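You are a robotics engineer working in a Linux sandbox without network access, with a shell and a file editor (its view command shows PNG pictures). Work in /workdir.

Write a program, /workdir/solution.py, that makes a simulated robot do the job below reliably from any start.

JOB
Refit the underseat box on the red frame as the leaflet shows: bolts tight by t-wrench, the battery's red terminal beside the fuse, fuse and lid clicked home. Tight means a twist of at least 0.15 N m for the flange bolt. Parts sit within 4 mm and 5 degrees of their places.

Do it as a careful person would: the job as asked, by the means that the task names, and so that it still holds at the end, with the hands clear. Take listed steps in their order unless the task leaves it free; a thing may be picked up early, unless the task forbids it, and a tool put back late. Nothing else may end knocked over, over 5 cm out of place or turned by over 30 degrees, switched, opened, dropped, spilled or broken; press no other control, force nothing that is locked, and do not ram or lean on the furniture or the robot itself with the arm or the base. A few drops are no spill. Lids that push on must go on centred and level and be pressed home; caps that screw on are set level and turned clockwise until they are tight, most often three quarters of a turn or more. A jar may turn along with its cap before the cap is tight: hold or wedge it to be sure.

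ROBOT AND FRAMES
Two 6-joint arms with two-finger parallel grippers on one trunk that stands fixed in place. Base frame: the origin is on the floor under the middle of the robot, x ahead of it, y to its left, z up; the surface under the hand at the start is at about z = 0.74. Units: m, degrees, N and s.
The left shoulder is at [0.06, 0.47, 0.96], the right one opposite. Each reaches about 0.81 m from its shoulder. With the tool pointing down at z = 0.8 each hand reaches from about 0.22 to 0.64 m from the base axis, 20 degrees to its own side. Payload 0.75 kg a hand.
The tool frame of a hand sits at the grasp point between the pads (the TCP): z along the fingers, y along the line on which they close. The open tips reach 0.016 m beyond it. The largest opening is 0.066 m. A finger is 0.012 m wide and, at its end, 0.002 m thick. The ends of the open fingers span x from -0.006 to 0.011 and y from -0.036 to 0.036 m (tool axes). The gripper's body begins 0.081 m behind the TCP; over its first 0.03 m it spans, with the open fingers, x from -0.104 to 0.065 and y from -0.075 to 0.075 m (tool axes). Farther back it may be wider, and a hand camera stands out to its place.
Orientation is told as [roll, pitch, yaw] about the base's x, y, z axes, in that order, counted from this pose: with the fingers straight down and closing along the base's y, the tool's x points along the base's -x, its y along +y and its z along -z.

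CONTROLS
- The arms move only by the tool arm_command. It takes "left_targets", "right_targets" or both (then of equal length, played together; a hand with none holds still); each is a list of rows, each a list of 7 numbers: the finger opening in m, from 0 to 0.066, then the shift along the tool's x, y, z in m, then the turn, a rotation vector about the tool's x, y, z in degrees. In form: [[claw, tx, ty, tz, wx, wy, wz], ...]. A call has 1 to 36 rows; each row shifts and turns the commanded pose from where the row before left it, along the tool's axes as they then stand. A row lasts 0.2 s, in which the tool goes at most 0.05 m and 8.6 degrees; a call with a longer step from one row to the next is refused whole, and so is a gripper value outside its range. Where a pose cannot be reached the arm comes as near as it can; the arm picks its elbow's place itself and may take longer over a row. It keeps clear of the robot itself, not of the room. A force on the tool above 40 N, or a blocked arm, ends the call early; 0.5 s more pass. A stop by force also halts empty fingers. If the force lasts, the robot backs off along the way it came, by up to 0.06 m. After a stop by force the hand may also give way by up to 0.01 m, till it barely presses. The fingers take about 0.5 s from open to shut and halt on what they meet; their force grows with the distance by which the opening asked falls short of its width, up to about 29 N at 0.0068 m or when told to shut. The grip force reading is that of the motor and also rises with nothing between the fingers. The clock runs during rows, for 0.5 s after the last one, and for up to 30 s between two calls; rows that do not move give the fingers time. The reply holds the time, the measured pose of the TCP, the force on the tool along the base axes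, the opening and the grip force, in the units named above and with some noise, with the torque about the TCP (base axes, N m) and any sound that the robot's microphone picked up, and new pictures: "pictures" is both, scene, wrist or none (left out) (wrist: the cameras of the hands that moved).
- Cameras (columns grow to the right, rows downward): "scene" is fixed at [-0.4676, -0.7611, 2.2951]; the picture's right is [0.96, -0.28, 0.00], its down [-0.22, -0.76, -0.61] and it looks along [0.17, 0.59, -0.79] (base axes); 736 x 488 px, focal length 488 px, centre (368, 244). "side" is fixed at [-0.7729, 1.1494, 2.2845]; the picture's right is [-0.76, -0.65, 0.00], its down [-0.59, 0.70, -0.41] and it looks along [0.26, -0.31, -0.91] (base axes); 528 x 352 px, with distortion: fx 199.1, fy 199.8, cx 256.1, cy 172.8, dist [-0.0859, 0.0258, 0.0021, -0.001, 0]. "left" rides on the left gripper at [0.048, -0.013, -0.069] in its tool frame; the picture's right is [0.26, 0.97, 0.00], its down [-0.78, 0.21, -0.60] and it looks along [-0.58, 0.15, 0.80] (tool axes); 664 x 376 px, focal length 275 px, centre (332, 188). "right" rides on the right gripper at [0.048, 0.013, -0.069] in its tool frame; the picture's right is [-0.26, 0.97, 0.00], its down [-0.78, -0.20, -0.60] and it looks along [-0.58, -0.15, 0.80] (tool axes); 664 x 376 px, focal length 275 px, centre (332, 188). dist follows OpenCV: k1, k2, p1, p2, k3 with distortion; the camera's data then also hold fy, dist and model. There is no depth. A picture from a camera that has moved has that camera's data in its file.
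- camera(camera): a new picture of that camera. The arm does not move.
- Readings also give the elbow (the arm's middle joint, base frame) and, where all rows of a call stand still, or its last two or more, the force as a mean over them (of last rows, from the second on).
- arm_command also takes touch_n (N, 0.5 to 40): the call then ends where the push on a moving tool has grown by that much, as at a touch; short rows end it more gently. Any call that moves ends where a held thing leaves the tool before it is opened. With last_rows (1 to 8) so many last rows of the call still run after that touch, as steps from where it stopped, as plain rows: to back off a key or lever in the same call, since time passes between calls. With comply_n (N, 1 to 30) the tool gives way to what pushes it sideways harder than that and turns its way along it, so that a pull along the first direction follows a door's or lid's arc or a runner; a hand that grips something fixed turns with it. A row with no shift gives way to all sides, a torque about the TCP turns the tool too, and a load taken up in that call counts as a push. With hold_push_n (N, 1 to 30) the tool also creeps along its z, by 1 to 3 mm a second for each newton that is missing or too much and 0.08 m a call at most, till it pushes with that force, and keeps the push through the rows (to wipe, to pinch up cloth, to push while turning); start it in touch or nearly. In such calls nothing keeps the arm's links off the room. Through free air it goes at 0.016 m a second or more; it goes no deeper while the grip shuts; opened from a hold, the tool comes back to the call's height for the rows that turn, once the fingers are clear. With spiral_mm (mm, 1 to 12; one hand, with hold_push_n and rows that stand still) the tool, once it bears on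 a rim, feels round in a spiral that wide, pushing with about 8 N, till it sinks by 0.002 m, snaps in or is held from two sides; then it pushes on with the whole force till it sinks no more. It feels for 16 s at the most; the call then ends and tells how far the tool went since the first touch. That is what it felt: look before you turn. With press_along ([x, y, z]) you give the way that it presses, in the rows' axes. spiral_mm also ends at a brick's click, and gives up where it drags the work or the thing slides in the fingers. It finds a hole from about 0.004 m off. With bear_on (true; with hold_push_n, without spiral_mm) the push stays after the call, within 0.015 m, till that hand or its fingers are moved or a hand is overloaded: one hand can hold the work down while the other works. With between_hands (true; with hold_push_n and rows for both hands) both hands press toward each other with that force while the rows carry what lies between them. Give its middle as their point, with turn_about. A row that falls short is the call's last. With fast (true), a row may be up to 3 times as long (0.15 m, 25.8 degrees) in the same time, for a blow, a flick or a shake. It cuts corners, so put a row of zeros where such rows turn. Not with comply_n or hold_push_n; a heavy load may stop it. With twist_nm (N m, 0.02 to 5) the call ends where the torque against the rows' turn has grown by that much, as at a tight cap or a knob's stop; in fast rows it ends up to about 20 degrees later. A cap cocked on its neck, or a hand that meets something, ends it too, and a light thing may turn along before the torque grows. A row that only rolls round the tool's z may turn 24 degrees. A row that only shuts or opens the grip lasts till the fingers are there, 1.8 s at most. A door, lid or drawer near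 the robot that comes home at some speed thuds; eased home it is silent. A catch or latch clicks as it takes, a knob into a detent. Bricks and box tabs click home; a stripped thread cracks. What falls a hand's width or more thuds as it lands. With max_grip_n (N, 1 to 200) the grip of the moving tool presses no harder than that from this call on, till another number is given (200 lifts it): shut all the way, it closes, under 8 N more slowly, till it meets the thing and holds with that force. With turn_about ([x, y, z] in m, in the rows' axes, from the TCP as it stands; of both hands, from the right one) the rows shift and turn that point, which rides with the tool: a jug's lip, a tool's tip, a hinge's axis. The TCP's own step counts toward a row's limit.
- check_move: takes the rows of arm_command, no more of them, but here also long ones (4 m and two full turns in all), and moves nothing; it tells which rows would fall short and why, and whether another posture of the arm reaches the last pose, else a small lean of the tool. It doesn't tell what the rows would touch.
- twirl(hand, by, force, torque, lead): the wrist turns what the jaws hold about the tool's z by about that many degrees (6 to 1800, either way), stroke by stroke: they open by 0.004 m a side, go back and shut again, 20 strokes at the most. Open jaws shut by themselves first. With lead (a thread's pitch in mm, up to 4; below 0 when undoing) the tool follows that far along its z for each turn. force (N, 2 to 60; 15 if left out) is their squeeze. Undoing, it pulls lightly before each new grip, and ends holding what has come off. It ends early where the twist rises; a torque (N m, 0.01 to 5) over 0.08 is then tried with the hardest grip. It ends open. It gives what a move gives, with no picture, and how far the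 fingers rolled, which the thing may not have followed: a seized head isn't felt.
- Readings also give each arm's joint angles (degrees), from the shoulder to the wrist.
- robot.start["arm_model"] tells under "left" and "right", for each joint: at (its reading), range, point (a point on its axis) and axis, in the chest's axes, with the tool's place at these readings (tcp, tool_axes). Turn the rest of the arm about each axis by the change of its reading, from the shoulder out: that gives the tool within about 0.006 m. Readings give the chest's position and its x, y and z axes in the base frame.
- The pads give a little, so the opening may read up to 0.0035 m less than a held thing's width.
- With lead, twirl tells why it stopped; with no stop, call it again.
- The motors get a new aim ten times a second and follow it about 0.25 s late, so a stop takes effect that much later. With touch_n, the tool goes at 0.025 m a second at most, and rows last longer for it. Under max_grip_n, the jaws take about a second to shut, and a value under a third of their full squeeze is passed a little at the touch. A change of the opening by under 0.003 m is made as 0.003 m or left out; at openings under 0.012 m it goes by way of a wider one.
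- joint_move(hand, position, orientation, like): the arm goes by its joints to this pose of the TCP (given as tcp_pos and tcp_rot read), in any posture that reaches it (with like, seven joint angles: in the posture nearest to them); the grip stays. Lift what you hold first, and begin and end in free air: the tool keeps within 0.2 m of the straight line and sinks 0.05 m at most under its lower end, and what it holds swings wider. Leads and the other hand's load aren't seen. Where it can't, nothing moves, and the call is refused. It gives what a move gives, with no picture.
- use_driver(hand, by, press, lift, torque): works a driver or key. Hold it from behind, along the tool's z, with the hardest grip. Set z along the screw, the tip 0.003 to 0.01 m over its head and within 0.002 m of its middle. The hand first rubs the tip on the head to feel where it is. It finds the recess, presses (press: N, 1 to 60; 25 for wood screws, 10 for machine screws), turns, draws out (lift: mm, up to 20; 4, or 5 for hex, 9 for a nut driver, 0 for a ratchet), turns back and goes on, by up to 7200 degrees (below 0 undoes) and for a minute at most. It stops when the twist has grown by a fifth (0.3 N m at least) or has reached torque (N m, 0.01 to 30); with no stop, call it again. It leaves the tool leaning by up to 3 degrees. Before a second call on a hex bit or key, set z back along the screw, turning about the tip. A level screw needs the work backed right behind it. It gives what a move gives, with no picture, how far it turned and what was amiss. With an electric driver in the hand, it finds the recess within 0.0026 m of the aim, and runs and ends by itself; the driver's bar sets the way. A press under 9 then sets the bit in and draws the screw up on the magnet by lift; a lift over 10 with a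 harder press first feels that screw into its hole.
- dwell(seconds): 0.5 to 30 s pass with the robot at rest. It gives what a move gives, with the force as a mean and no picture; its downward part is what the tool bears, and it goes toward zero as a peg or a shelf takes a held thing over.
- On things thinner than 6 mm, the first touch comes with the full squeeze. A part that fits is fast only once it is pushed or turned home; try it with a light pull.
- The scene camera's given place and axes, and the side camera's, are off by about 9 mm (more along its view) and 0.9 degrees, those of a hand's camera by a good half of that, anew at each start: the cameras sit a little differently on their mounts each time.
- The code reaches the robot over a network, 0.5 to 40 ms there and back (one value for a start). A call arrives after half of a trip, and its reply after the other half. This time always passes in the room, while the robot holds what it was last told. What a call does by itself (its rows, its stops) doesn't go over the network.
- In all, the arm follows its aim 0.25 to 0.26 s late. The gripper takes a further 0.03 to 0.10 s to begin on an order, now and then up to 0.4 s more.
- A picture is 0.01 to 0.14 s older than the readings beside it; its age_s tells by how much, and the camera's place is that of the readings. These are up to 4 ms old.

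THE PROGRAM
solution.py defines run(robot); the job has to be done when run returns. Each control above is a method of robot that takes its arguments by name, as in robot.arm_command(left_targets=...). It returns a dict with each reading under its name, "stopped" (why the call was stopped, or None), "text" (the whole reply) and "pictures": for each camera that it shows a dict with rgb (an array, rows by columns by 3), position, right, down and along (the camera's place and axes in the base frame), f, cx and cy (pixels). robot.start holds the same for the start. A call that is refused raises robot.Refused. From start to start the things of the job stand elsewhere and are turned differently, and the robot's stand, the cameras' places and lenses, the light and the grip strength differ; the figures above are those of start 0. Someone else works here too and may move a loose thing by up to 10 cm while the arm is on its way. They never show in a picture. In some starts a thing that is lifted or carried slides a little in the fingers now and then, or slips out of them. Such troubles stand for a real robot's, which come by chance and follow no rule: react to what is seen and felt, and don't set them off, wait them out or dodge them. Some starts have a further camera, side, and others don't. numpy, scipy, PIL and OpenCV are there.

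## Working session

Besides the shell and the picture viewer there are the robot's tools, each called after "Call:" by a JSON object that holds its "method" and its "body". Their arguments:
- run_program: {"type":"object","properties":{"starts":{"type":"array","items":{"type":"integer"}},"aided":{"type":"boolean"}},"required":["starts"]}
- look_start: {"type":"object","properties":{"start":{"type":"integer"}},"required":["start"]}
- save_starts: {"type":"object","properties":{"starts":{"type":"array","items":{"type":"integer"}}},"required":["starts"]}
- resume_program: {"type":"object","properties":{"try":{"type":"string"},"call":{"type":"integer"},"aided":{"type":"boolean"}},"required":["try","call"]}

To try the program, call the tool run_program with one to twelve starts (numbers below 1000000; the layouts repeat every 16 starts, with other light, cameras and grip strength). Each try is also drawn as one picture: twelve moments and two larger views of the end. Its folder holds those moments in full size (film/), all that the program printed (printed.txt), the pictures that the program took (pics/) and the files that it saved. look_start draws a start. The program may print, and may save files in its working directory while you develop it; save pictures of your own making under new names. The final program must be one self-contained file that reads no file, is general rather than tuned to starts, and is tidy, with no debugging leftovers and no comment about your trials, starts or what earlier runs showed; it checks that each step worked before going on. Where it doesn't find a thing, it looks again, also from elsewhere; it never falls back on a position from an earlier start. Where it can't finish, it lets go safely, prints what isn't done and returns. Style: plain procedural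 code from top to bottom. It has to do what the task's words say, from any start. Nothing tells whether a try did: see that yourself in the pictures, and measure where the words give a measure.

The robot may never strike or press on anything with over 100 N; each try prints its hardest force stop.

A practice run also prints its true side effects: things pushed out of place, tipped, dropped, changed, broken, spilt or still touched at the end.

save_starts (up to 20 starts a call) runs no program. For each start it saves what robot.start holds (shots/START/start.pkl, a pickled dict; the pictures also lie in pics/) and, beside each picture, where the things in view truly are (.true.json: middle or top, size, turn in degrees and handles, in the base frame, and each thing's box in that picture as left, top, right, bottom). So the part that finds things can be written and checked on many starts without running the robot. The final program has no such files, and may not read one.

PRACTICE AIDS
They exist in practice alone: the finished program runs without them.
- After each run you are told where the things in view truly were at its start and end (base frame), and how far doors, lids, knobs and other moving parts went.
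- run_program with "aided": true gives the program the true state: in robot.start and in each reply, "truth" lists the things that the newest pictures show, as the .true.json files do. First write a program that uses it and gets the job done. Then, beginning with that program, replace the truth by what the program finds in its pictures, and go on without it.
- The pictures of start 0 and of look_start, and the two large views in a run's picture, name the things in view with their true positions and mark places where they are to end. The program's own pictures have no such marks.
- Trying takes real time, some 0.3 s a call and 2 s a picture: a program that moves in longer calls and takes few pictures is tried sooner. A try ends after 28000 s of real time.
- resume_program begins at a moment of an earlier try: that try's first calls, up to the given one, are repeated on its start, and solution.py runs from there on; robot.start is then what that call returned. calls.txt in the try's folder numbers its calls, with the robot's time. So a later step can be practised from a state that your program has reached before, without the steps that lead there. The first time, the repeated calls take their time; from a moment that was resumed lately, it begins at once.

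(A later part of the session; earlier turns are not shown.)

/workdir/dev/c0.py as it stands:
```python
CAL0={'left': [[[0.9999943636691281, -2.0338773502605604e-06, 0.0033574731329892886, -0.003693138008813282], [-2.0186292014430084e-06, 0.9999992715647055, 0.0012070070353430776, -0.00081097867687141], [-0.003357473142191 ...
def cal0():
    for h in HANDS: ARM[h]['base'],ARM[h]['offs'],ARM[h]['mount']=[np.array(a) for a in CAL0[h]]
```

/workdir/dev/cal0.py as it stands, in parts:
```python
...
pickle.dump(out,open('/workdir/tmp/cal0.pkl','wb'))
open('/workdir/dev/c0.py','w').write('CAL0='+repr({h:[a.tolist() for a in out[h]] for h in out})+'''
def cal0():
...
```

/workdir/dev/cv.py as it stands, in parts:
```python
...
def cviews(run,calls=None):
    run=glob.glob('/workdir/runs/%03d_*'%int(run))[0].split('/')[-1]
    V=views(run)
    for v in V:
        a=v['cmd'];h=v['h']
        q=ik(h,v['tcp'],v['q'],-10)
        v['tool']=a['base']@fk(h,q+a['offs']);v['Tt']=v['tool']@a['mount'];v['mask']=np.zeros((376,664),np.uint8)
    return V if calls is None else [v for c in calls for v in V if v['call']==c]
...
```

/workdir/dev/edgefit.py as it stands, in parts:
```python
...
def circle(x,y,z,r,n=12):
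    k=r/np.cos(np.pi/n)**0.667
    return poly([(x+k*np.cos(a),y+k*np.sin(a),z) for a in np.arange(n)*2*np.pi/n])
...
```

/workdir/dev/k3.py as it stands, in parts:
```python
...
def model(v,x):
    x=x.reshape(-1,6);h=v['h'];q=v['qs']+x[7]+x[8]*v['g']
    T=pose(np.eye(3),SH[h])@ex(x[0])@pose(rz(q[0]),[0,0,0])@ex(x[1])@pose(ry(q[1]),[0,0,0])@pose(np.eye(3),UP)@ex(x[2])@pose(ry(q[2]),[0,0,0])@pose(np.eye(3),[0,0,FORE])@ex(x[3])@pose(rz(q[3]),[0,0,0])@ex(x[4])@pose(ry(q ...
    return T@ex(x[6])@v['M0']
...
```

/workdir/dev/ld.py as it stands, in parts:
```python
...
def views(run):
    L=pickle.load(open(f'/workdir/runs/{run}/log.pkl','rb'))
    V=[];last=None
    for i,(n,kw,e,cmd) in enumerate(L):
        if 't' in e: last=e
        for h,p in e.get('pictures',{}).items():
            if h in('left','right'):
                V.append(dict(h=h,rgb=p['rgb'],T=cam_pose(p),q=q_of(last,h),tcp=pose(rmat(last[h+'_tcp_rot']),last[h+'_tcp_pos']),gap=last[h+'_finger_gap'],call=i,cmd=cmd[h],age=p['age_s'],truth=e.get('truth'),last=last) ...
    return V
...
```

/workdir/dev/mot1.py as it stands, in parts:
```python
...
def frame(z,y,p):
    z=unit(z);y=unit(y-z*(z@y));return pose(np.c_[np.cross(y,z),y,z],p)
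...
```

View /workdir/tmp/a.png

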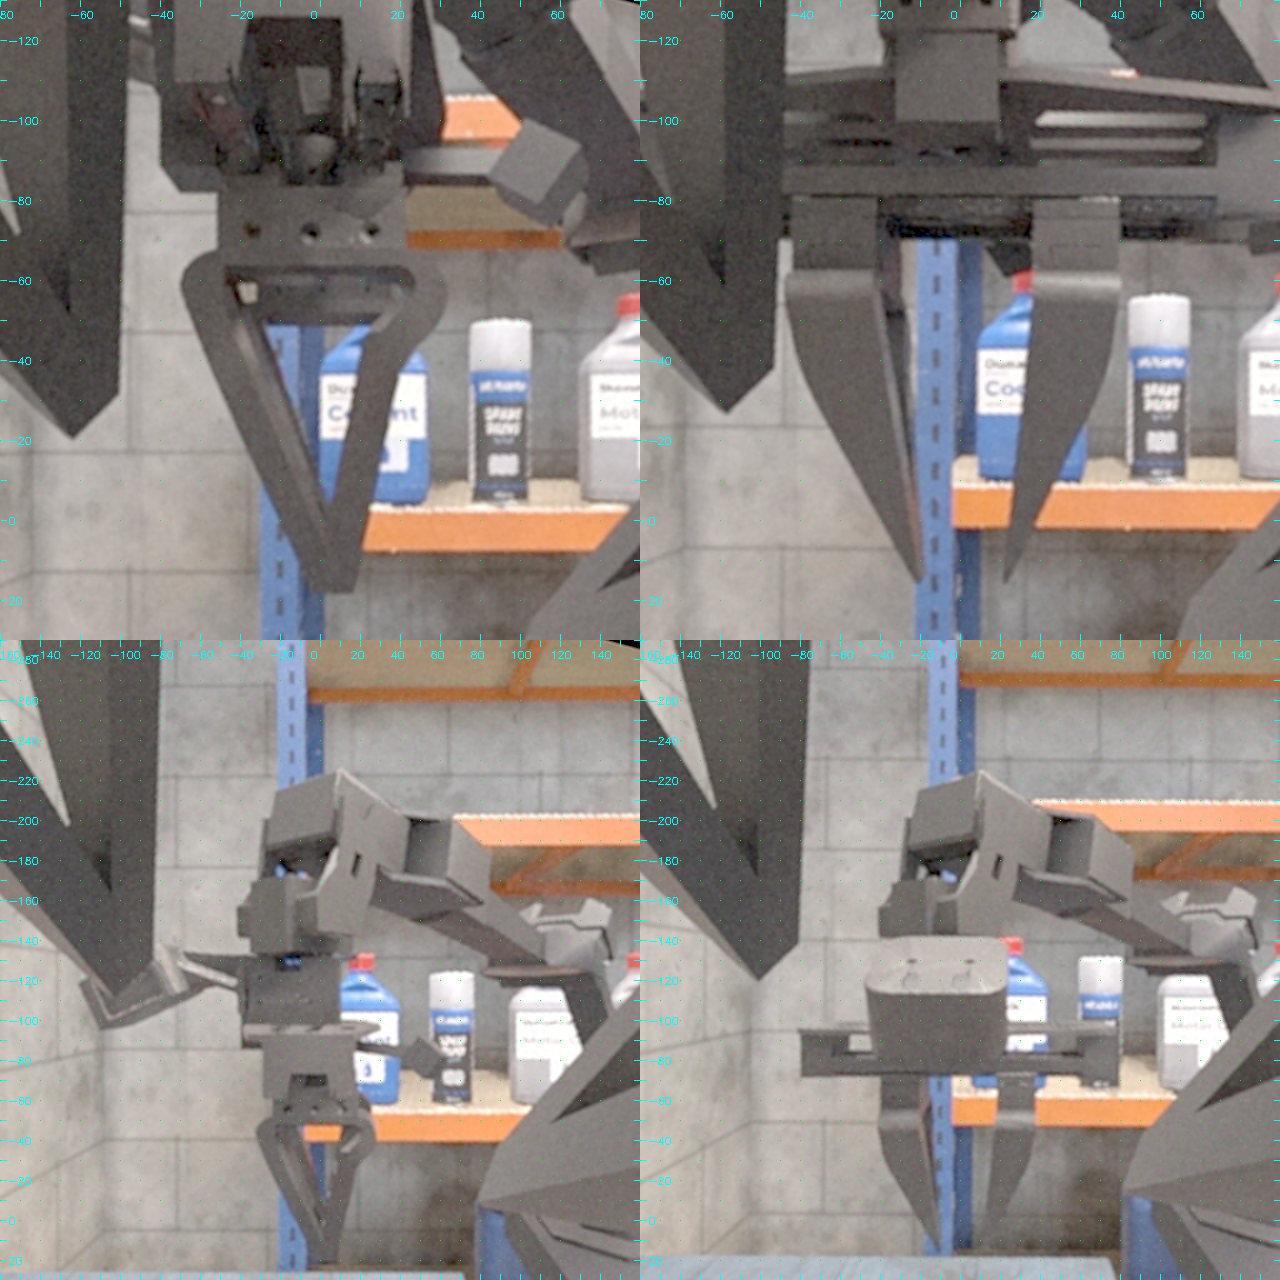

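```bash
mkdir -p /workdir/src; cd /workdir/src; cat > p1.py <<'E'
"""Refit the underseat box on the red frame: box, four bolts, battery, fuse, lid."""
from itertools import combinations, product

import cv2
import numpy as np
import scipy.sparse as sparse
from scipy.sparse.csgraph import connected_components, dijkstra
from scipy.spatial.transform import Rotation

MM = 0.001
X, Y, Z = np.eye(3)
HANDS = ('left', 'right')
OTHER = {'left': 'right', 'right': 'left'}
SIDE = {'left': 1, 'right': -1}
RANDOM = np.random.default_rng(0)

NOW = {}      # the robot, its last readings and the height of the table
ARM = {}      # for each hand: its calibration, its last order and what it holds
WORLD = {}    # for each thing: the blocks that the arms have to keep clear of


class Failed(Exception):
    """A step could not be done."""


# ---------------------------------------------------------------- geometry

def unit(v):
    return np.asarray(v, float) / np.linalg.norm(v, axis=-1, keepdims=True)


def rot(axis, degrees):
    return Rotation.from_rotvec(np.asarray(axis, float) * np.radians(degrees)).as_matrix()


def rz(degrees):
    c, s = np.cos(np.radians(degrees)), np.sin(np.radians(degrees))
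    return np.array([[c, -s, 0], [s, c, 0], [0, 0, 1]])


def ry(degrees):
    c, s = np.cos(np.radians(degrees)), np.sin(np.radians(degrees))
    return np.array([[c, 0, s], [0, 1, 0], [-s, 0, c]])


def rvec(R):
    return np.degrees(Rotation.from_matrix(R).as_rotvec())


def pose(R, p=(0, 0, 0)):
    T = np.eye(4)
    T[:3, :3], T[:3, 3] = R, p
    return T


def shift(p):
    return pose(np.eye(3), p)


def up(height):
    return shift(Z * height)


def about(point, R):
    return shift(point) @ pose(R) @ shift(-np.asarray(point))


def inv(T):
    return pose(T[:3, :3].T, -T[:3, :3].T @ T[:3, 3])


def at(T, points):
    return np.asarray(points, float) @ T[:3, :3].T + T[:3, 3]


def twist(v):
    """The pose for a shift in mm and a rotation vector in degrees."""
    return pose(rot(v[3:], 1), np.asarray(v[:3]) * MM)


def apart(A, B):
    return np.linalg.norm(A[:3, 3] - B[:3, 3])


def angle(A, B):
    cosine = (np.sum(A[:3, :3] * B[:3, :3]) - 1) / 2
    return np.degrees(np.arccos(np.clip(cosine, -1, 1)))


def between(A, B, t):
    R = rot(rvec(B[:3, :3] @ A[:3, :3].T), t) @ A[:3, :3]
    return pose(R, A[:3, 3] + t * (B - A)[:3, 3])


def bearing(v):
    return np.degrees(np.arctan2(v[1], v[0]))


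def slant(v):
    """The angle between a direction and the vertical."""
    return np.degrees(np.arctan2(np.hypot(v[0], v[1]), v[2]))


def wrap(degrees, period=360):
    return (np.asarray(degrees) + period / 2) % period - period / 2


def level(T):
    return pose(rz(bearing(T[:3, 0])), T[:3, 3])


# -------------------------------------------------------------- kinematics

DOWN = np.diag([-1.0, 1, -1])
SHOULDER = {h: np.array([0.06, 0.47 * SIDE[h], 0.96]) for h in HANDS}
JOINT_SIGN = {'left': np.array([-1.0, 1, 1, -1, 1, -1]), 'right': np.ones(6)}
UPPER_ARM, FOREARM, HAND = np.array([0.0595, 0, 0.3]), 0.3, 0.1998
LOWEST = np.array([-175, -104, 2, -175, -105, -175])
HIGHEST = np.array([175, 70, 178, 175, 126, 175])
STIFFNESS = np.array([43, 265, 227, 12, 37, 10])
PAD = np.array([2.7, 0, 12]) * MM    # middle of the fingertips' pads in the tool frame


def pointing(azimuth, tilt, roll=0):
    """The tool leaning from straight down toward an azimuth; with no roll its camera is low."""
    return rz(azimuth) @ ry(-tilt) @ DOWN @ rz(roll)


def chain(h, q):
    """The joints' axes, a point on each of them, and the pose of the tool."""
    R1 = rz(q[0])
    R2 = R1 @ ry(q[1])
    R3 = R2 @ ry(q[2])
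    R4 = R3 @ rz(q[3])
    R5 = R4 @ ry(q[4])
    elbow = SHOULDER[h] + R2 @ UPPER_ARM
    wrist = elbow + R3[:, 2] * FOREARM
    axes = np.array([Z, R1[:, 1], R2[:, 1], R3[:, 2], R4[:, 1], R5[:, 2]])
    points = np.array([SHOULDER[h], SHOULDER[h], elbow, wrist, wrist, wrist])
    return axes, points, pose(R5 @ rz(q[5]), wrist + R5[:, 2] * HAND)


def fk(h, q):
    return chain(h, q)[2]


def ik(h, T, near, margin):
    """The joint angles nearest to `near` that reach T, or None."""
    w = T[:3, 3] - T[:3, 2] * HAND - SHOULDER[h]
    upper, crank = np.linalg.norm(UPPER_ARM), slant(UPPER_ARM)
    cosine = (w @ w - upper ** 2 - FOREARM ** 2) / (2 * upper * FOREARM)
    if abs(cosine) > 1 - max(margin, 0) * 0.004:
        return None
    bend = np.arccos(cosine)
    lead = np.degrees(np.arctan2(FOREARM * np.sin(bend), upper + FOREARM * cosine))
    arm = [bearing(w), slant(w) - lead - crank, np.degrees(bend) + crank]
    M = (rz(arm[0]) @ ry(arm[1] + arm[2])).T @ T[:3, :3]
    a, b, c = bearing(M[:, 2]), slant(M[:, 2]), bearing([-M[2, 0], M[2, 1]])
    both = [np.array(arm + [a, b, c]), np.array(arm + [wrap(a + 180), -b, wrap(c + 180)])]
    fit = [q for q in both if np.all(q > LOWEST + margin) and np.all(q < HIGHEST - margin)]
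    return min(fit, key=lambda q: np.abs(q - near).sum(), default=None)


def read_pose(h):
    R = Rotation.from_euler('xyz', NOW['read'][h + '_tcp_rot'], degrees=True).as_matrix()
    return pose(R @ DOWN, NOW['read'][h + '_tcp_pos'])


def joints(h):
    """The joint angles as read, made finer by the reading of the tool's pose."""
    q = np.delete(NOW['read'][h + '_joint angles'], 2) * JOINT_SIGN[h]
    fine = ik(h, read_pose(h), q, -10)
    return fine if fine is not None and np.abs(fine - q).max() < 0.15 else q


def opening(h):
    return NOW['read'][h + '_finger_gap']


def tool_at(h, q):
    """Where the tool truly is at these joint readings."""
    return ARM[h]['base'] @ fk(h, q + ARM[h]['offsets'])


def here(h):
    return tool_at(h, joints(h))


def goal(h):
    return tool_at(h, ARM[h]['q'])


def solve(h, T, near=None, margin=5):
    """The joint readings at which the tool truly is at T, or None."""
    q = ik(h, inv(ARM[h]['base']) @ T, ARM[h]['q'] if near is None else near, margin)
    return None if q is None else q - ARM[h]['offsets']


def arc(h, q0, q1, step=0.035, turn=7):
    """Even steps of the joints from q0 to q1."""
    Ts = [fk(h, q) for q in np.linspace(q0, q1, 7)]
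    longest = max(max(apart(A, B) / step, angle(A, B) / turn) for A, B in zip(Ts, Ts[1:]))
    return list(np.linspace(q0, q1, int(6 * longest) + 2)[1:])


def trace(h, q0, poses):
    """The joint angles along some poses of the tool, or None if one can't be reached."""
    qs = [q0]
    for T in poses:
        q = solve(h, T, qs[-1], 2)
        if q is None or np.abs(q - qs[-1]).max() > 35:
            return None
        qs.append(q)
    return qs[1:]


def straight(h, q0, B, step=0.02, turn=6):
    A = tool_at(h, q0)
    n = int(max(apart(A, B) / step, angle(A, B) / turn)) + 1
    return trace(h, q0, [between(A, B, (i + 1) / n) for i in range(n)])
E
cat > p2.py <<'E'


# ------------------------------------------------- driving the soft joints

def call(control, **arguments):
    reply = getattr(NOW['robot'], control)(**arguments)
    if 'left_tcp_pos' in reply:
        NOW['read'] = reply
    return reply


def torques(h, q, force, point):
    """The joint torques from a force on a point that is given in the tool frame."""
    axes, points, T = chain(h, q)
    return np.cross(axes, at(T, point) - points) @ force


def aim(h, q, way=0, force=None):
    """The aim that holds the joints at q against gravity, and against friction on their way."""
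    axes, points, T = chain(h, q)
    shoulder, elbow, wrist = points[1:4]
    links = ((0.8, 0.3 * shoulder + 0.7 * elbow, 2), (0.35, 0.65 * elbow + 0.35 * wrist, 3),
             (0.45, 0.15 * elbow + 0.85 * wrist, 4), (0.85, wrist + 0.07 * T[:3, 2], 6))
    own = np.zeros(6)
    for mass, centre, n in links:
        own[:n] -= 9.81 * mass * np.cross(axes[:n], centre - points[:n])[:, 2]
    load = torques(h, q, -9.81 * ARM[h]['mass'] * Z, ARM[h]['centre'])
    push = 0 if force is None else torques(h, q, force, ARM[h]['contact'])
    sag = own * [0, 0.125, 0.15, 0.5, 0.3, 0] + np.degrees((load - push) / STIFFNESS)
    friction = [0.13, 0.19, 0.12, 0.22, 0.25, 0.11] + np.abs(own + load) * [0, 0.08, 0.083, 0.12, 0, 0]
    return q - sag + friction * way


def send(h, aims, gap=None, **options):
    """Play a list of joint aims as rows; `gap` is one opening, or one for each aim."""
    arm, rows = ARM[h], []
    gaps = np.broadcast_to(arm['gap'] if gap is None else gap, len(aims))
    for q, claw in zip(aims, gaps):
        A, B = fk(h, arm['aim']), fk(h, q)
        n = int(max(apart(A, B) / 0.04, angle(A, B) / 7.5)) + 1
        for step in np.linspace(arm['aim'], q, n + 1)[1:]:
            B = fk(h, step)
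            D, A = inv(A) @ B, B
            rows.append([float(x) for x in (claw, *D[:3, 3], *rvec(D[:3, :3]))])
        arm['aim'], arm['gap'] = q, claw
    for i in range(0, len(rows), 36):
        reply = call('arm_command', **{h + '_targets': rows[i:i + 36]}, **options)
        if reply['stopped']:
            resync(h)
            return False
    return True


def resync(h):
    """Order the pose in which the arm is, so that the running sum of the rows is known again."""
    arm = ARM[h]
    arm['q'] = joints(h)
    arm['aim'] = aim(h, arm['q'])
    T = fk(h, arm['aim'])
    turn = Rotation.from_matrix(T[:3, :3] @ DOWN).as_euler('xyz', degrees=True)
    like = np.insert(arm['q'] * JOINT_SIGN[h], 2, 0)
    call('joint_move', hand=h, position=T[:3, 3].tolist(), orientation=turn.tolist(), like=like.tolist())


def follow(h, qs, gap=None, force=None, **options):
    """Lead the joints through qs, taking up their friction on the way and easing off at the end."""
    last, way, aims = joints(h), np.zeros(6), []
    for q in qs:
        moves = np.abs(q - last) > 0.03
        way, last = np.where(moves, np.sign(q - last), way), np.where(moves, q, last)
        aims.append(aim(h, q, 0.85 * way, force))
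    ARM[h]['q'] = qs[-1]
    return send(h, aims + [aims[-1], aim(h, qs[-1], 0, force)], gap, **options)


def learn(h, gain=0.2):
    """The sum of the rows drifts: after a move in free air, correct it by where the arm came to rest."""
    ARM[h]['aim'] = ARM[h]['aim'] + gain * np.clip(joints(h) - ARM[h]['q'], -2, 2)


def line(h, T, gap=None, step=0.02, turn=6, **options):
    qs = straight(h, ARM[h]['q'], T, step, turn)
    if qs is None:
        raise Failed('a straight move is out of reach')
    return follow(h, qs, gap, **options)


def grip(h, gap, rows=2, **options):
    send(h, [ARM[h]['aim']] * rows, gap, **options)
    return opening(h)


def settle(h, point, target, tolerance=0.0005, weight=(1, 1, 0.5), tries=8):
    """Bring a point of the tool to its target by small pushes on a few joints at a time."""
    weight, boost = np.array(weight, float), np.full(6, 0.55)
    scatter = np.array([0.2, 0.35, 0.3, 0.2, 0.2]) * MM
    for attempt in range(tries + 1):
        q = joints(h)
        error = (target - at(tool_at(h, q), point)) * weight
        if np.linalg.norm(error) < tolerance or attempt == tries:
            break
        J = np.radians([torques(h, q, row, point) for row in np.diag(weight)])
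        plans = []
        for some in (list(c) for n in (1, 2, 3) for c in combinations(range(5), n)):
            dq = np.zeros(6)
            dq[some] = np.linalg.solve(J[:, some].T @ J[:, some] + 4e-7 * np.eye(len(some)), J[:, some].T @ error)
            plans.append((np.sum((error - J @ dq) ** 2) + 4e-7 * dq @ dq + np.sum(scatter[some] ** 2), dq))
        dq = min(plans, key=lambda plan: plan[0])[1]
        send(h, [aim(h, q + dq, np.sign(dq) * boost)] * 2 + [aim(h, q + dq)])
        done = np.divide(joints(h) - q, dq, out=np.ones(6), where=dq != 0)
        boost += 0.25 * (done < 0.5) - 0.2 * (done > 1.5)
    ARM[h]['q'] = q
    return np.linalg.norm(error) < tolerance


def hold(h, points=(), mass=0, centre=PAD, contact=PAD):
    """Note what a hand holds: its outline, mass, centre and bearing point, in the tool frame."""
    ARM[h].update(held=np.reshape(points, (-1, 3)), mass=mass, centre=centre, contact=contact)


def begin(robot):
    NOW.update(robot=robot, read=robot.start, table=0.74)
    WORLD.clear()
    for h in HANDS:
        s = SIDE[h]
        axes = [[0.2565 * s, 0.9666, 0], [-0.7752, 0.2057 * s, -0.5972], [-0.5772, 0.1532 * s, 0.8021]]
        mount = pose(Rotation.from_matrix(np.transpose(axes)).as_matrix(), [0.0477, -0.0127 * s, -0.0697])
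        ARM[h] = dict(gap=0.066, base=np.eye(4), offsets=np.zeros(6), mount=mount)
        hold(h)
        resync(h)
E
cat > p3.py <<'E'


# ------------------------------------------------------------ keeping clear

def block(T, xs, ys, zs):
    """The six faces of a block that spans these ranges (mm) in the frame T."""
    normals = np.r_[T[:3, :3].T, -T[:3, :3].T]
    reach = np.array([xs[1], ys[1], zs[1], -xs[0], -ys[0], -zs[0]]) * MM
    return np.c_[normals, reach + normals @ T[:3, 3]]


def lattice(xs, ys, zs, spacing=20):
    """Points that fill a block with these ranges (mm)."""
    rows = [np.linspace(a, b, int(np.ceil((b - a) / spacing)) + 1) for a, b in (xs, ys, zs)]
    return np.array(list(product(*rows))) * MM


def finger_outline(depths):
    """Points round one finger at these depths behind its tip (mm); y counts from its pad."""
    points = []
    for d in depths:
        back = np.interp(d, [0, 16, 66, 76, 97], [-2, -7, -29, -29, -22])
        front = np.interp(d, [0, 16, 46, 64, 97], [7.5, 11, 18, 28, 22])
        thick = np.interp(d, [0, 16, 56, 97], [2, 8.5, 25, 26])
        points += product((back, (back + front) / 2, front), (0, thick), [16 - d])
    return np.array(points) * MM


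FINGER = finger_outline([0, 4, 8, 13, 19, 26, 35, 45, 56, 66, 80, 95])
GRIPPER = np.r_[lattice((-32, 25), (-75, 75), (-100, -81)), lattice((-104, -80), (-25, 25), (-130, -98)),
                lattice((-70, -50), (-25, 25), (-135, -108)), lattice((43, 65), (-25, 25), (-88, -68))]


def links(h, q):
    """Balls that cover the arm from the shoulder to the back of the gripper."""
    _, points, T = chain(h, q + ARM[h]['offsets'])
    stations = points[1], points[2], points[3], at(T, -0.115 * Z)
    return at(ARM[h]['base'], np.concatenate([np.linspace(a, b, n + 1)[1:]
                                              for a, b, n in zip(stations, stations[1:], (6, 10, 3))]))


def hand_points(gap):
    finger = FINGER + Y * gap / 2
    return np.r_[finger, finger * [1, -1, 1], GRIPPER]


def distances(points, skip=()):
    """How far each point is from the nearest thing."""
    result = np.full(len(points), 1.0) if 'table' in skip else points[:, 2] - NOW['table']
    faces = [b for name, blocks in WORLD.items() if name not in skip for b in blocks]
    if faces:
        faces = np.transpose(faces, (1, 0, 2))
        heights = faces[..., :3] @ points.T - faces[..., 3:]
        result = np.minimum(result, heights.max(0).min(0))
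    return result


def clearance(h, q, gap=None, skip=(), tips=0.0):
    """The room that arm, hand and load have at q; the fingertips may come closer by `tips`."""
    T, balls = tool_at(h, q), links(h, q)
    local = np.r_[hand_points(ARM[h]['gap'] if gap is None else gap),
                  ARM[h]['held'][:0 if 'load' in skip else None]]
    points = np.r_[at(T, local), balls]
    allowance = np.r_[tips * np.clip((local[:, 2] + 0.05) / 0.04, 0, 1), np.full(len(balls), -0.037)]
    room = np.min(distances(points, skip) + allowance)
    if 'other arm' not in skip:
        g = OTHER[h]
        others = np.r_[links(g, ARM[g]['q'])[6:], at(goal(g), hand_points(ARM[g]['gap'])[::5])]
        if np.linalg.norm(others - T[:3, 3], axis=1).min() < 0.4:
            gaps = np.linalg.norm(points[::3, None] - others, axis=2) + np.minimum(allowance[::3, None], 0)
            room = min(room, gaps[:, :13].min() - 0.045, gaps[:, 13:].min() - 0.02)
    return room


def least_room(h, qs, gap=None, skip=(), tips=0.0):
    return -1 if qs is None else min(clearance(h, q, gap, skip, tips) for q in qs)


def parked(h):
    return np.array([-5 * SIDE[h], -35, 115, 0, 85, 0.0])


def route(h, q1, gap=None, margin=0.015):
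    """A way for the joints to q1 that keeps clear of everything, or None."""
    q0 = ARM[h]['q']
    gap = max(ARM[h]['gap'], gap or 0)
    nodes = [q0, q1, parked(h)]
    for q in (q0, q1):
        T = tool_at(h, q)
        for rise, back in product((0, 0.04, 0.1, 0.18), (0, 0.05, 0.12)):
            nodes.append(solve(h, up(rise) @ T @ up(-back), q) if rise or back else None)
        nodes += [np.r_[q[0], parked(h)[1:3], q[3:]], np.r_[q[0], parked(h)[1:5], q[5]]]
    nodes += list((q0 + q1) / 2 + RANDOM.normal(0, 1, (30, 6)) * [15, 15, 15, 25, 25, 25] - [0, 15, 0, 0, 0, 0])
    nodes = np.array([q for q in nodes if q is not None and np.all((q > LOWEST) & (q < HIGHEST))])
    cost = np.linalg.norm((nodes[:, None] - nodes) * [1, 1, 1, 0.4, 0.4, 0.2], axis=2) + 10
    rooms, checked = {}, {}
    while True:
        length, before = dijkstra(sparse.csr_matrix(cost), indices=1, return_predecessors=True)
        if np.isinf(length[0]):
            return None
        i, way = 0, []
        while i != 1:
            j = before[i]
            for k in {i, j} - set(rooms):
                rooms[k] = clearance(h, nodes[k], gap)
            if j > 1 and rooms[j] < margin:
                cost[j], cost[:, j] = 0, 0
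                break
            if (i, j) not in checked:
                need = min(margin, rooms[i] - MM, rooms[j] - MM)
                checked[i, j] = all(clearance(h, q, gap) > need for q in arc(h, nodes[i], nodes[j], 0.02, 7))
            if not checked[i, j]:
                cost[i, j] = cost[j, i] = 0
                break
            way += arc(h, nodes[i], nodes[j]) + [nodes[j]] * int(j != 1)
            i = j
        else:
            return way


def travel(h, q, gap=None):
    way = route(h, q, gap)
    if way is None:
        raise Failed('there is no free way for the %s arm' % h)
    if not follow(h, way, gap):
        raise Failed('the %s arm was stopped on its way' % h)
    learn(h)


def park(h):
    if np.abs(ARM[h]['q'] - parked(h)).max() > 2:
        travel(h, parked(h))
E
cat > p4.py <<'E'


# ------------------------------------------------------------------ seeing

FOCAL, WIDTH, HEIGHT = 275.4, 664, 376
LENS = np.array([[FOCAL, 0, 331.5], [0, FOCAL, 187.5], [0, 0, 1]])


def project(camera, points):
    p = (np.asarray(points) - camera[:3, 3]) @ camera[:3, :3] @ LENS.T
    return p[..., :2] / np.maximum(p[..., 2:], 0.005)


def rays(camera, pixels):
    return unit(np.c_[pixels, np.ones(len(pixels))] @ np.linalg.inv(LENS).T @ camera[:3, :3].T)


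def on_plane(camera, pixels, z):
    d = rays(camera, pixels)
    return camera[:3, 3] + d * ((z - camera[2, 3]) / np.minimum(d[:, 2:], -0.05))


def free_pixels(h, gap, grow=1.5):
    """The part of a hand's picture that its own fingers leave free."""
    mask = np.ones((HEIGHT, WIDTH), np.uint8)
    for side, depths in product((1, -1), ([0, 16, 46], [46, 56, 66, 75])):
        finger = (finger_outline(depths) + Y * gap / 2) * [1, side, 1]
        grown = (finger[:, None] + lattice(*[(-grow, grow)] * 3)).reshape(-1, 3)
        pixels = np.clip(project(ARM[h]['mount'], grown), -3000, 3000).astype(np.int32)
        cv2.fillConvexPoly(mask, cv2.convexHull(pixels), 0)
    mask[:3] = mask[-3:] = mask[:, :3] = mask[:, -3:] = 0
    return mask


def place_view(view):
    h = view['hand']
    view['tool'] = tool_at(h, view['q'])
    view['camera'] = view['tool'] @ ARM[h]['mount']
    view['free'] = free_pixels(h, view['gap'])
    return view


def snap(h):
    picture = call('camera', camera=h)['pictures'][h]
    return place_view(dict(hand=h, rgb=picture['rgb'], q=joints(h), gap=opening(h)))


def hidden(eye, points, solids):
    """Which points lie behind one of these convex solids."""
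    result = np.zeros(len(points), bool)
    way = unit(eye - points)
    far = np.linalg.norm(eye - points, axis=1)
    for faces in solids:
        rate = way @ faces[:, :3].T
        depth = faces[:, 3] - 0.15 * MM - points @ faces[:, :3].T
        t = depth / np.where(np.abs(rate) < 1e-9, 1e-9, rate)
        enter = np.where(rate < 0, t, 0).max(1)
        leave = np.minimum(np.where(rate >= 0, t, 9).min(1), far)
        result |= np.maximum(enter, 0) < leave
    return result


def look_pose(h, target, distance, tilt, azimuth, spin=0, row=130):
    """The tool's pose that shows a target between the open fingers, the camera leaning by `tilt`."""
    mount = ARM[h]['mount']
    sight = rays(mount, [[332 + 8 * SIDE[h], row]])[0]
    R = pointing(azimuth, tilt, spin) @ rot(unit(np.cross(sight, Z)), slant(sight))
    return pose(R, target - R @ (mount[:3, 3] + sight * distance))


def look(h, target, distance=0.15, count=1, tilts=(0, 15, 30, 45), skip=()):
    """Pictures of a place from as many different sides as asked for and as can be reached."""
    target = np.asarray(target, float)
    radial = bearing(target - SHOULDER[h])
    solids = [b for name, blocks in WORLD.items() if name not in skip for b in blocks]
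    options = []
    for far, tilt, turn, spin in product((1, 1.25, 1.6, 2.1), tilts, range(-180, 180, 30), (0, -50, 50, 180)):
        T = look_pose(h, target, distance * far, tilt, radial + turn, spin - turn * (spin == 180) + 0)
        q = solve(h, T, parked(h), 8)
        if q is not None and abs(q[3]) < 120:
            options.append((far, q, at(T, ARM[h]['mount'][:3, 3])))
    views, eyes = [], []
    while len(views) < count and options:
        def cost(option):
            far, q, eye = option
            alike = sum(max(0, 0.55 - np.linalg.norm(unit(eye - target) - unit(e - target))) for e in eyes)
            return far + 4 * alike + 0.002 * np.abs(q - ARM[h]['q']).sum() + 0.004 * slant(eye - target)
        options.sort(key=cost)
        while options:
            _, q, eye = options.pop(0)
            if clearance(h, q, 0.066) > 0.015 and not hidden(eye, target[None], solids)[0]:
                way = route(h, q, 0.066)
                if way is not None and follow(h, way, 0.066):
                    learn(h)
                    views.append(snap(h))
                    eyes.append(eye)
                    break
    return views


# Things are known by their edges. A shape is made of prisms and of flat markings, all in mm.

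def ring(radius, corners=20, x=0, y=0):
    a = np.arange(corners) * 2 * np.pi / corners
    return np.c_[x + radius * np.cos(a), y + radius * np.sin(a)]


def rectangle(xs, ys):
    return np.array([(xs[0], ys[0]), (xs[1], ys[0]), (xs[1], ys[1]), (xs[0], ys[1])], float)


def prism(outline, z0, z1, smooth=False):
    """The edges and faces of an upright prism whose outline runs anticlockwise."""
    a = np.c_[outline, np.zeros(len(outline))]
    b = np.roll(a, -1, 0)
    normals = unit(np.cross(b - a, Z))
    edges = []
    for i, n in enumerate(normals):
        edges += [(a[i] + Z * z1, b[i] + Z * z1, n, Z, True), (a[i] + Z * z0, b[i] + Z * z0, n, -Z, True),
                  (a[i] + Z * z0, a[i] + Z * z1, n, normals[i - 1], not smooth)]
    faces = np.r_[np.c_[normals, np.sum(normals * a, 1) * MM], [[0, 0, 1, z1 * MM], [0, 0, -1, -z0 * MM]]]
    return edges, [faces]


def marking(outline, z, closed=True):
    a = np.c_[outline, np.full(len(outline), z)]
    return [(p, q, Z, Z, True) for p, q in zip(a, np.roll(a, -1, 0) if closed else a[1:])], []


def shape(spacing, *parts):
    """Sample the edges of some parts about every `spacing` mm."""
    rows = []
    for a, b, n1, n2, crease in (edge for edges, _ in parts for edge in edges):
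        length = np.linalg.norm(b - a)
        n = max(1, round(length / spacing))
        rows += [((a + (b - a) * (i + 0.5) / n) * MM, unit(b - a), n1, n2, crease, length / n) for i in range(n)]
    names = 'points', 'along', 'face1', 'face2', 'crease', 'length'
    return dict(zip(names, map(np.array, zip(*rows))), solids=[s for _, solids in parts for s in solids])


def gradients(view, blur):
    """The structure tensor of a picture, spread over `blur` pixels."""
    if ('tensor', 0) not in view:
        image = cv2.GaussianBlur(np.log(view['rgb'].astype(np.float32) + 25), (0, 0), 0.6)
        gx, gy = (cv2.Scharr(image, -1, *order) / 32 for order in ((1, 0), (0, 1)))
        view['tensor', 0] = np.dstack([(gx * gx).mean(2), (gx * gy).mean(2), (gy * gy).mean(2)])
    if ('tensor', blur) not in view:
        size = np.sqrt(view['tensor', 0][..., :1] + view['tensor', 0][..., 2:]) + 0.02
        view['tensor', blur] = cv2.GaussianBlur(view['tensor', 0] * (0.05 / size) ** 1.5, (0, 0), blur)
    return view['tensor', blur]


def seen_edges(view, model, T, solids=()):
    """The edge samples that a view shows of a shape at T: points, normals in the picture, weights."""
    camera = view['camera']
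    eye = at(inv(T), camera[:3, 3])
    front1, front2 = (np.sum((eye - model['points']) * model[f], 1) > 0 for f in ('face1', 'face2'))
    k = np.flatnonzero(np.where(model['crease'], front1 | front2, front1 ^ front2))
    k = k[~hidden(eye, model['points'][k], model['solids'])]
    points = at(T, model['points'][k])
    pixels = project(camera, points)
    along = project(camera, points + model['along'][k] @ T[:3, :3].T * 0.1 * MM) - pixels + 1e-9
    u, v = np.clip(pixels, 0, [WIDTH - 1, HEIGHT - 1]).astype(int).T
    shown = (view['free'][v, u] > 0) & ~hidden(camera[:3, 3], points, solids)
    weight = model['length'][k] * np.minimum(np.linalg.norm(along, axis=1) * 10, 2.5)
    return points[shown], unit(along[shown] @ [[0, 1], [-1, 0]]), weight[shown]


def edge_scores(views, model, T, changes, blur=0, solids=()):
    """How well the pictures' edges bear out a shape at T after each of some changes (mm, degrees)."""
    turns = Rotation.from_rotvec(np.radians(changes[:, 3:])).as_matrix()
    total, weights = np.zeros(len(changes)), 1e-9
    for view in views:
        points, n, weight = seen_edges(view, model, T, solids)
        if len(points):
            moved = (points - T[:3, 3]) @ turns.transpose(0, 2, 1) + T[:3, 3] + changes[:, None, :3] * MM
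            pixels = project(view['camera'], moved).astype(np.float32)
            J = cv2.remap(gradients(view, blur), pixels, None, cv2.INTER_LINEAR)
            across = J[..., 0] * n[:, 0] ** 2 + 2 * J[..., 1] * n[:, 0] * n[:, 1] + J[..., 2] * n[:, 1] ** 2
            a, b = (np.sqrt(np.maximum(x, 0)) for x in (across, J[..., 0] + J[..., 2] - across))
            total += (a / (a + 0.05) - b / (b + 0.05)) @ weight
            weights += weight.sum()
    return total / weights, weights


def refine(views, model, T, spread, blurs=(2, 2, 1, 1, 0, 0, 0, 0), solids=(), pull=0.002):
    """The pose near T that fits the pictures best, and its score; `spread` is its doubt (mm, degrees)."""
    spread = np.array(spread, float)
    root, moved = np.diag(spread), np.zeros(6)
    for blur in blurs:
        changes = RANDOM.normal(0, 1, (300, 6)) @ root
        changes[0] = 0
        scores = edge_scores(views, model, T, changes, blur, solids)[0]
        scores -= pull * np.sum(((moved + changes) / np.maximum(spread, 1e-9)) ** 2, 1)
        best = changes[np.argsort(-scores)[:20]]
        step = best[:10].mean(0)
        moved += step
        T = pose(rot(step[3:], 1) @ T[:3, :3], T[:3, 3] + step[:3] * MM)
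        root = np.linalg.qr(np.r_[(best - step) / np.sqrt(14), 0.3 * root], mode='r')
    return T, edge_scores(views, model, T, np.zeros((1, 6)), 0, solids)[0][0]
E
cat > p6.py <<'E'


# ---------------------------------------------------------------- the bolts

BOLT = shape(1.5, prism(ring(5.77, 6), 1.3, 9), prism(ring(7, 24), 0, 1.3, True), prism(ring(2.5, 16), -10, 0, True))
BOLT_RESTS = ((106, 30), (100, 0), (65, 0), (65, 30), (180, 0))    # tilt of the axis, turn of the head


def resting(model, R, place):
    """The pose of a shape that is turned by R and lies on the surface at `place`."""
    points = model['points'] @ R.T
    return pose(R, place - [*(points[:, :2].min(0) + points[:, :2].max(0)) / 2, points[:, 2].min()])


def fit_bolt(views, place, reach=4, solids=()):
    """The pose and score of a bolt that lies within `reach` mm of a place on a surface."""
    grid = np.pad(lattice((-reach, reach), (-reach, reach), (0, 0), 0.8) / MM, ((0, 0), (0, 3)))
    found = []
    for tilt, roll in BOLT_RESTS:
        for yaw in range(0, 60 if tilt == 180 else 360, 15):
            T = resting(BOLT, rz(yaw) @ ry(tilt) @ rz(roll), place)
            scores = edge_scores(views, BOLT, T, grid, 1, solids)[0]
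            found.append((scores.max(), shift(grid[scores.argmax(), :3] * MM) @ T))
    found.sort(key=lambda f: -f[0])
    fits = [refine(views, BOLT, T, [0.8, 0.8, 0.5, 3, 3, 5], (1, 1, 0, 0, 0), solids) for _, T in found[:5]]
    return max(fits, key=lambda f: f[1])
E
cd ../dev; cat > off.py <<'E'
"offline access to the program's functions"
import pickle,sys,glob,time,json
for _f in sorted(glob.glob('/workdir/src/p*.py')): exec(compile(open(_f).read(),_f,'exec'))
exec(open('/workdir/dev/c0.py').read().split('def cal0')[0])
np.set_printoptions(precision=4,suppress=True,linewidth=200)
class Dummy:
    def __init__(s,n): s.start=pickle.load(open(f'/workdir/shots/{n}/start.pkl','rb'))
    def joint_move(s,**k): return s.start
def cal0():
    for h in HANDS: ARM[h]['base'],ARM[h]['offsets'],ARM[h]['mount']=[np.array(a) for a in CAL0[h]]
begin(Dummy(0));cal0()
def rundir(run): return glob.glob('/workdir/runs/%03d_*'%int(run))[0] if str(run).isdigit() else '/workdir/runs/'+run
def oldviews(run,calls=None):
    L=pickle.load(open(rundir(run)+'/log.pkl','rb'));V=[]
    for i,(n,kw,e,cmd) in enumerate(L):
        if 't' in e: NOW['read']=e
        for h,p in e.get('pictures',{}).items():
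            if h in HANDS and (calls is None or i in calls): V.append(place_view(dict(hand=h,rgb=p['rgb'],q=joints(h),gap=opening(h),call=i)))
    return V
def gam(im,g=0.7): return (255*(im/255)**g).astype(np.uint8)
def overlay(v,model,T,size=300,margin=12,g=0.8,solids=(),col=(0,255,0)):
    P,n,w=seen_edges(v,model,T,solids);al=project(v['camera'],at(T,model['points']))
    c=np.clip((al.min(0)+al.max(0))/2,0,[663,375]);r=min(np.ptp(al,axis=0).max()/2+margin,330);s=size/(2*r)
    M=np.array([[s,0,size/2-s*c[0]],[0,s,size/2-s*c[1]]])
    im=cv2.warpAffine(gam(v['rgb'],g),M,(size,size),flags=cv2.INTER_CUBIC)
    for p in project(v['camera'],P)*s+M[:,2]: cv2.circle(im,tuple(np.clip(p*4,-9999,9999).round().astype(int).tolist()),4,col,-1,shift=2)
    return im
def sheet(ims,cols=4,sc=1,labels=None,out='/workdir/tmp/a.png'):
    ims=[cv2.resize(np.ascontiguousarray(i),None,fx=sc,fy=sc,interpolation=cv2.INTER_AREA if sc<1 else cv2.INTER_CUBIC) for i in ims]
    h=max(i.shape[0] for i in ims);w=max(i.shape[1] for i in ims)
    M=np.zeros((h*((len(ims)+cols-1)//cols),w*cols,3),np.uint8)
    for j,i in enumerate(ims):
        if i.ndim==2: i=np.dstack([i]*3)
        i=i.copy()
        if labels is not None: cv2.putText(i,str(labels[j]),(3,14),0,0.5,(255,255,0),1)
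        M[(j//cols)*h:(j//cols)*h+i.shape[0],(j%cols)*w:(j%cols)*w+i.shape[1]]=i
    cv2.imwrite(out,M[:,:,::-1])
def desc(T): return '%s tilt %.1f az %.1f yaw %.1f'%((T[:3,3]*1000).round(1),slant(T[:3,2]),bearing(T[:3,2]),bearing(T[:3,0]))
E
export OMP_NUM_THREADS=1 OPENBLAS_NUM_THREADS=1; python - <<'E'
from off import *
V=oldviews(16,[21,25,27,29,31]);ims=[]
for c in ([0.43,0.412,0.74],[0.443,0.471,0.74],[0.364,0.321,0.748]):
    for W in (V,V[:1],V[1:2],V[3:4]):
        t=time.time();T,s=fit_bolt(W,np.array(c));print(desc(T),round(s,3),round(time.time()-t,2))
        if W is V: ims+=[overlay(v,BOLT,T) for v in V]
sheet(ims,5)
U=oldviews(16,[12,6])+oldviews(14,[8,6])
sheet([gam(v['rgb'])*np.dstack([v['free']]+[np.ones_like(v['free'])]*2) for v in U],2,out='/workdir/tmp/b.png')
E
```

```text
[431.6 412.5 747.1] tilt 105.4 az -29.2 yaw 84.9 0.193 1.01
[431.3 412.5 747.4] tilt 106.3 az -31.9 yaw 83.5 0.195 0.18
[431.6 412.3 747.3] tilt 103.7 az -30.3 yaw 83.6 0.182 0.18
[431.3 412.4 747. ] tilt 108.2 az -27.9 yaw 91.0 0.232 0.2
[443.8 471.2 747.1] tilt 103.5 az 155.9 yaw -91.4 0.272 0.89
[443.8 471.2 747.1] tilt 102.4 az 159.5 yaw -89.1 0.256 0.16
[443.7 471.1 747.3] tilt 102.1 az 156.0 yaw -93.6 0.28 0.15
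[443.8 471.  747.1] tilt 102.1 az 156.3 yaw -90.6 0.292 0.16
[363.3 321.  755.2] tilt 101.7 az -7.8 yaw 98.3 0.17 0.56
[360.1 317.  755.3] tilt 105.9 az 0.1 yaw 115.5 0.0 0.05
[368.1 323.9 754.2] tilt 67.5 az 73.7 yaw 68.8 0.079 0.08
[364.5 321.6 754.9] tilt 95.0 az 2.6 yaw -139.4 0.205 0.14
```

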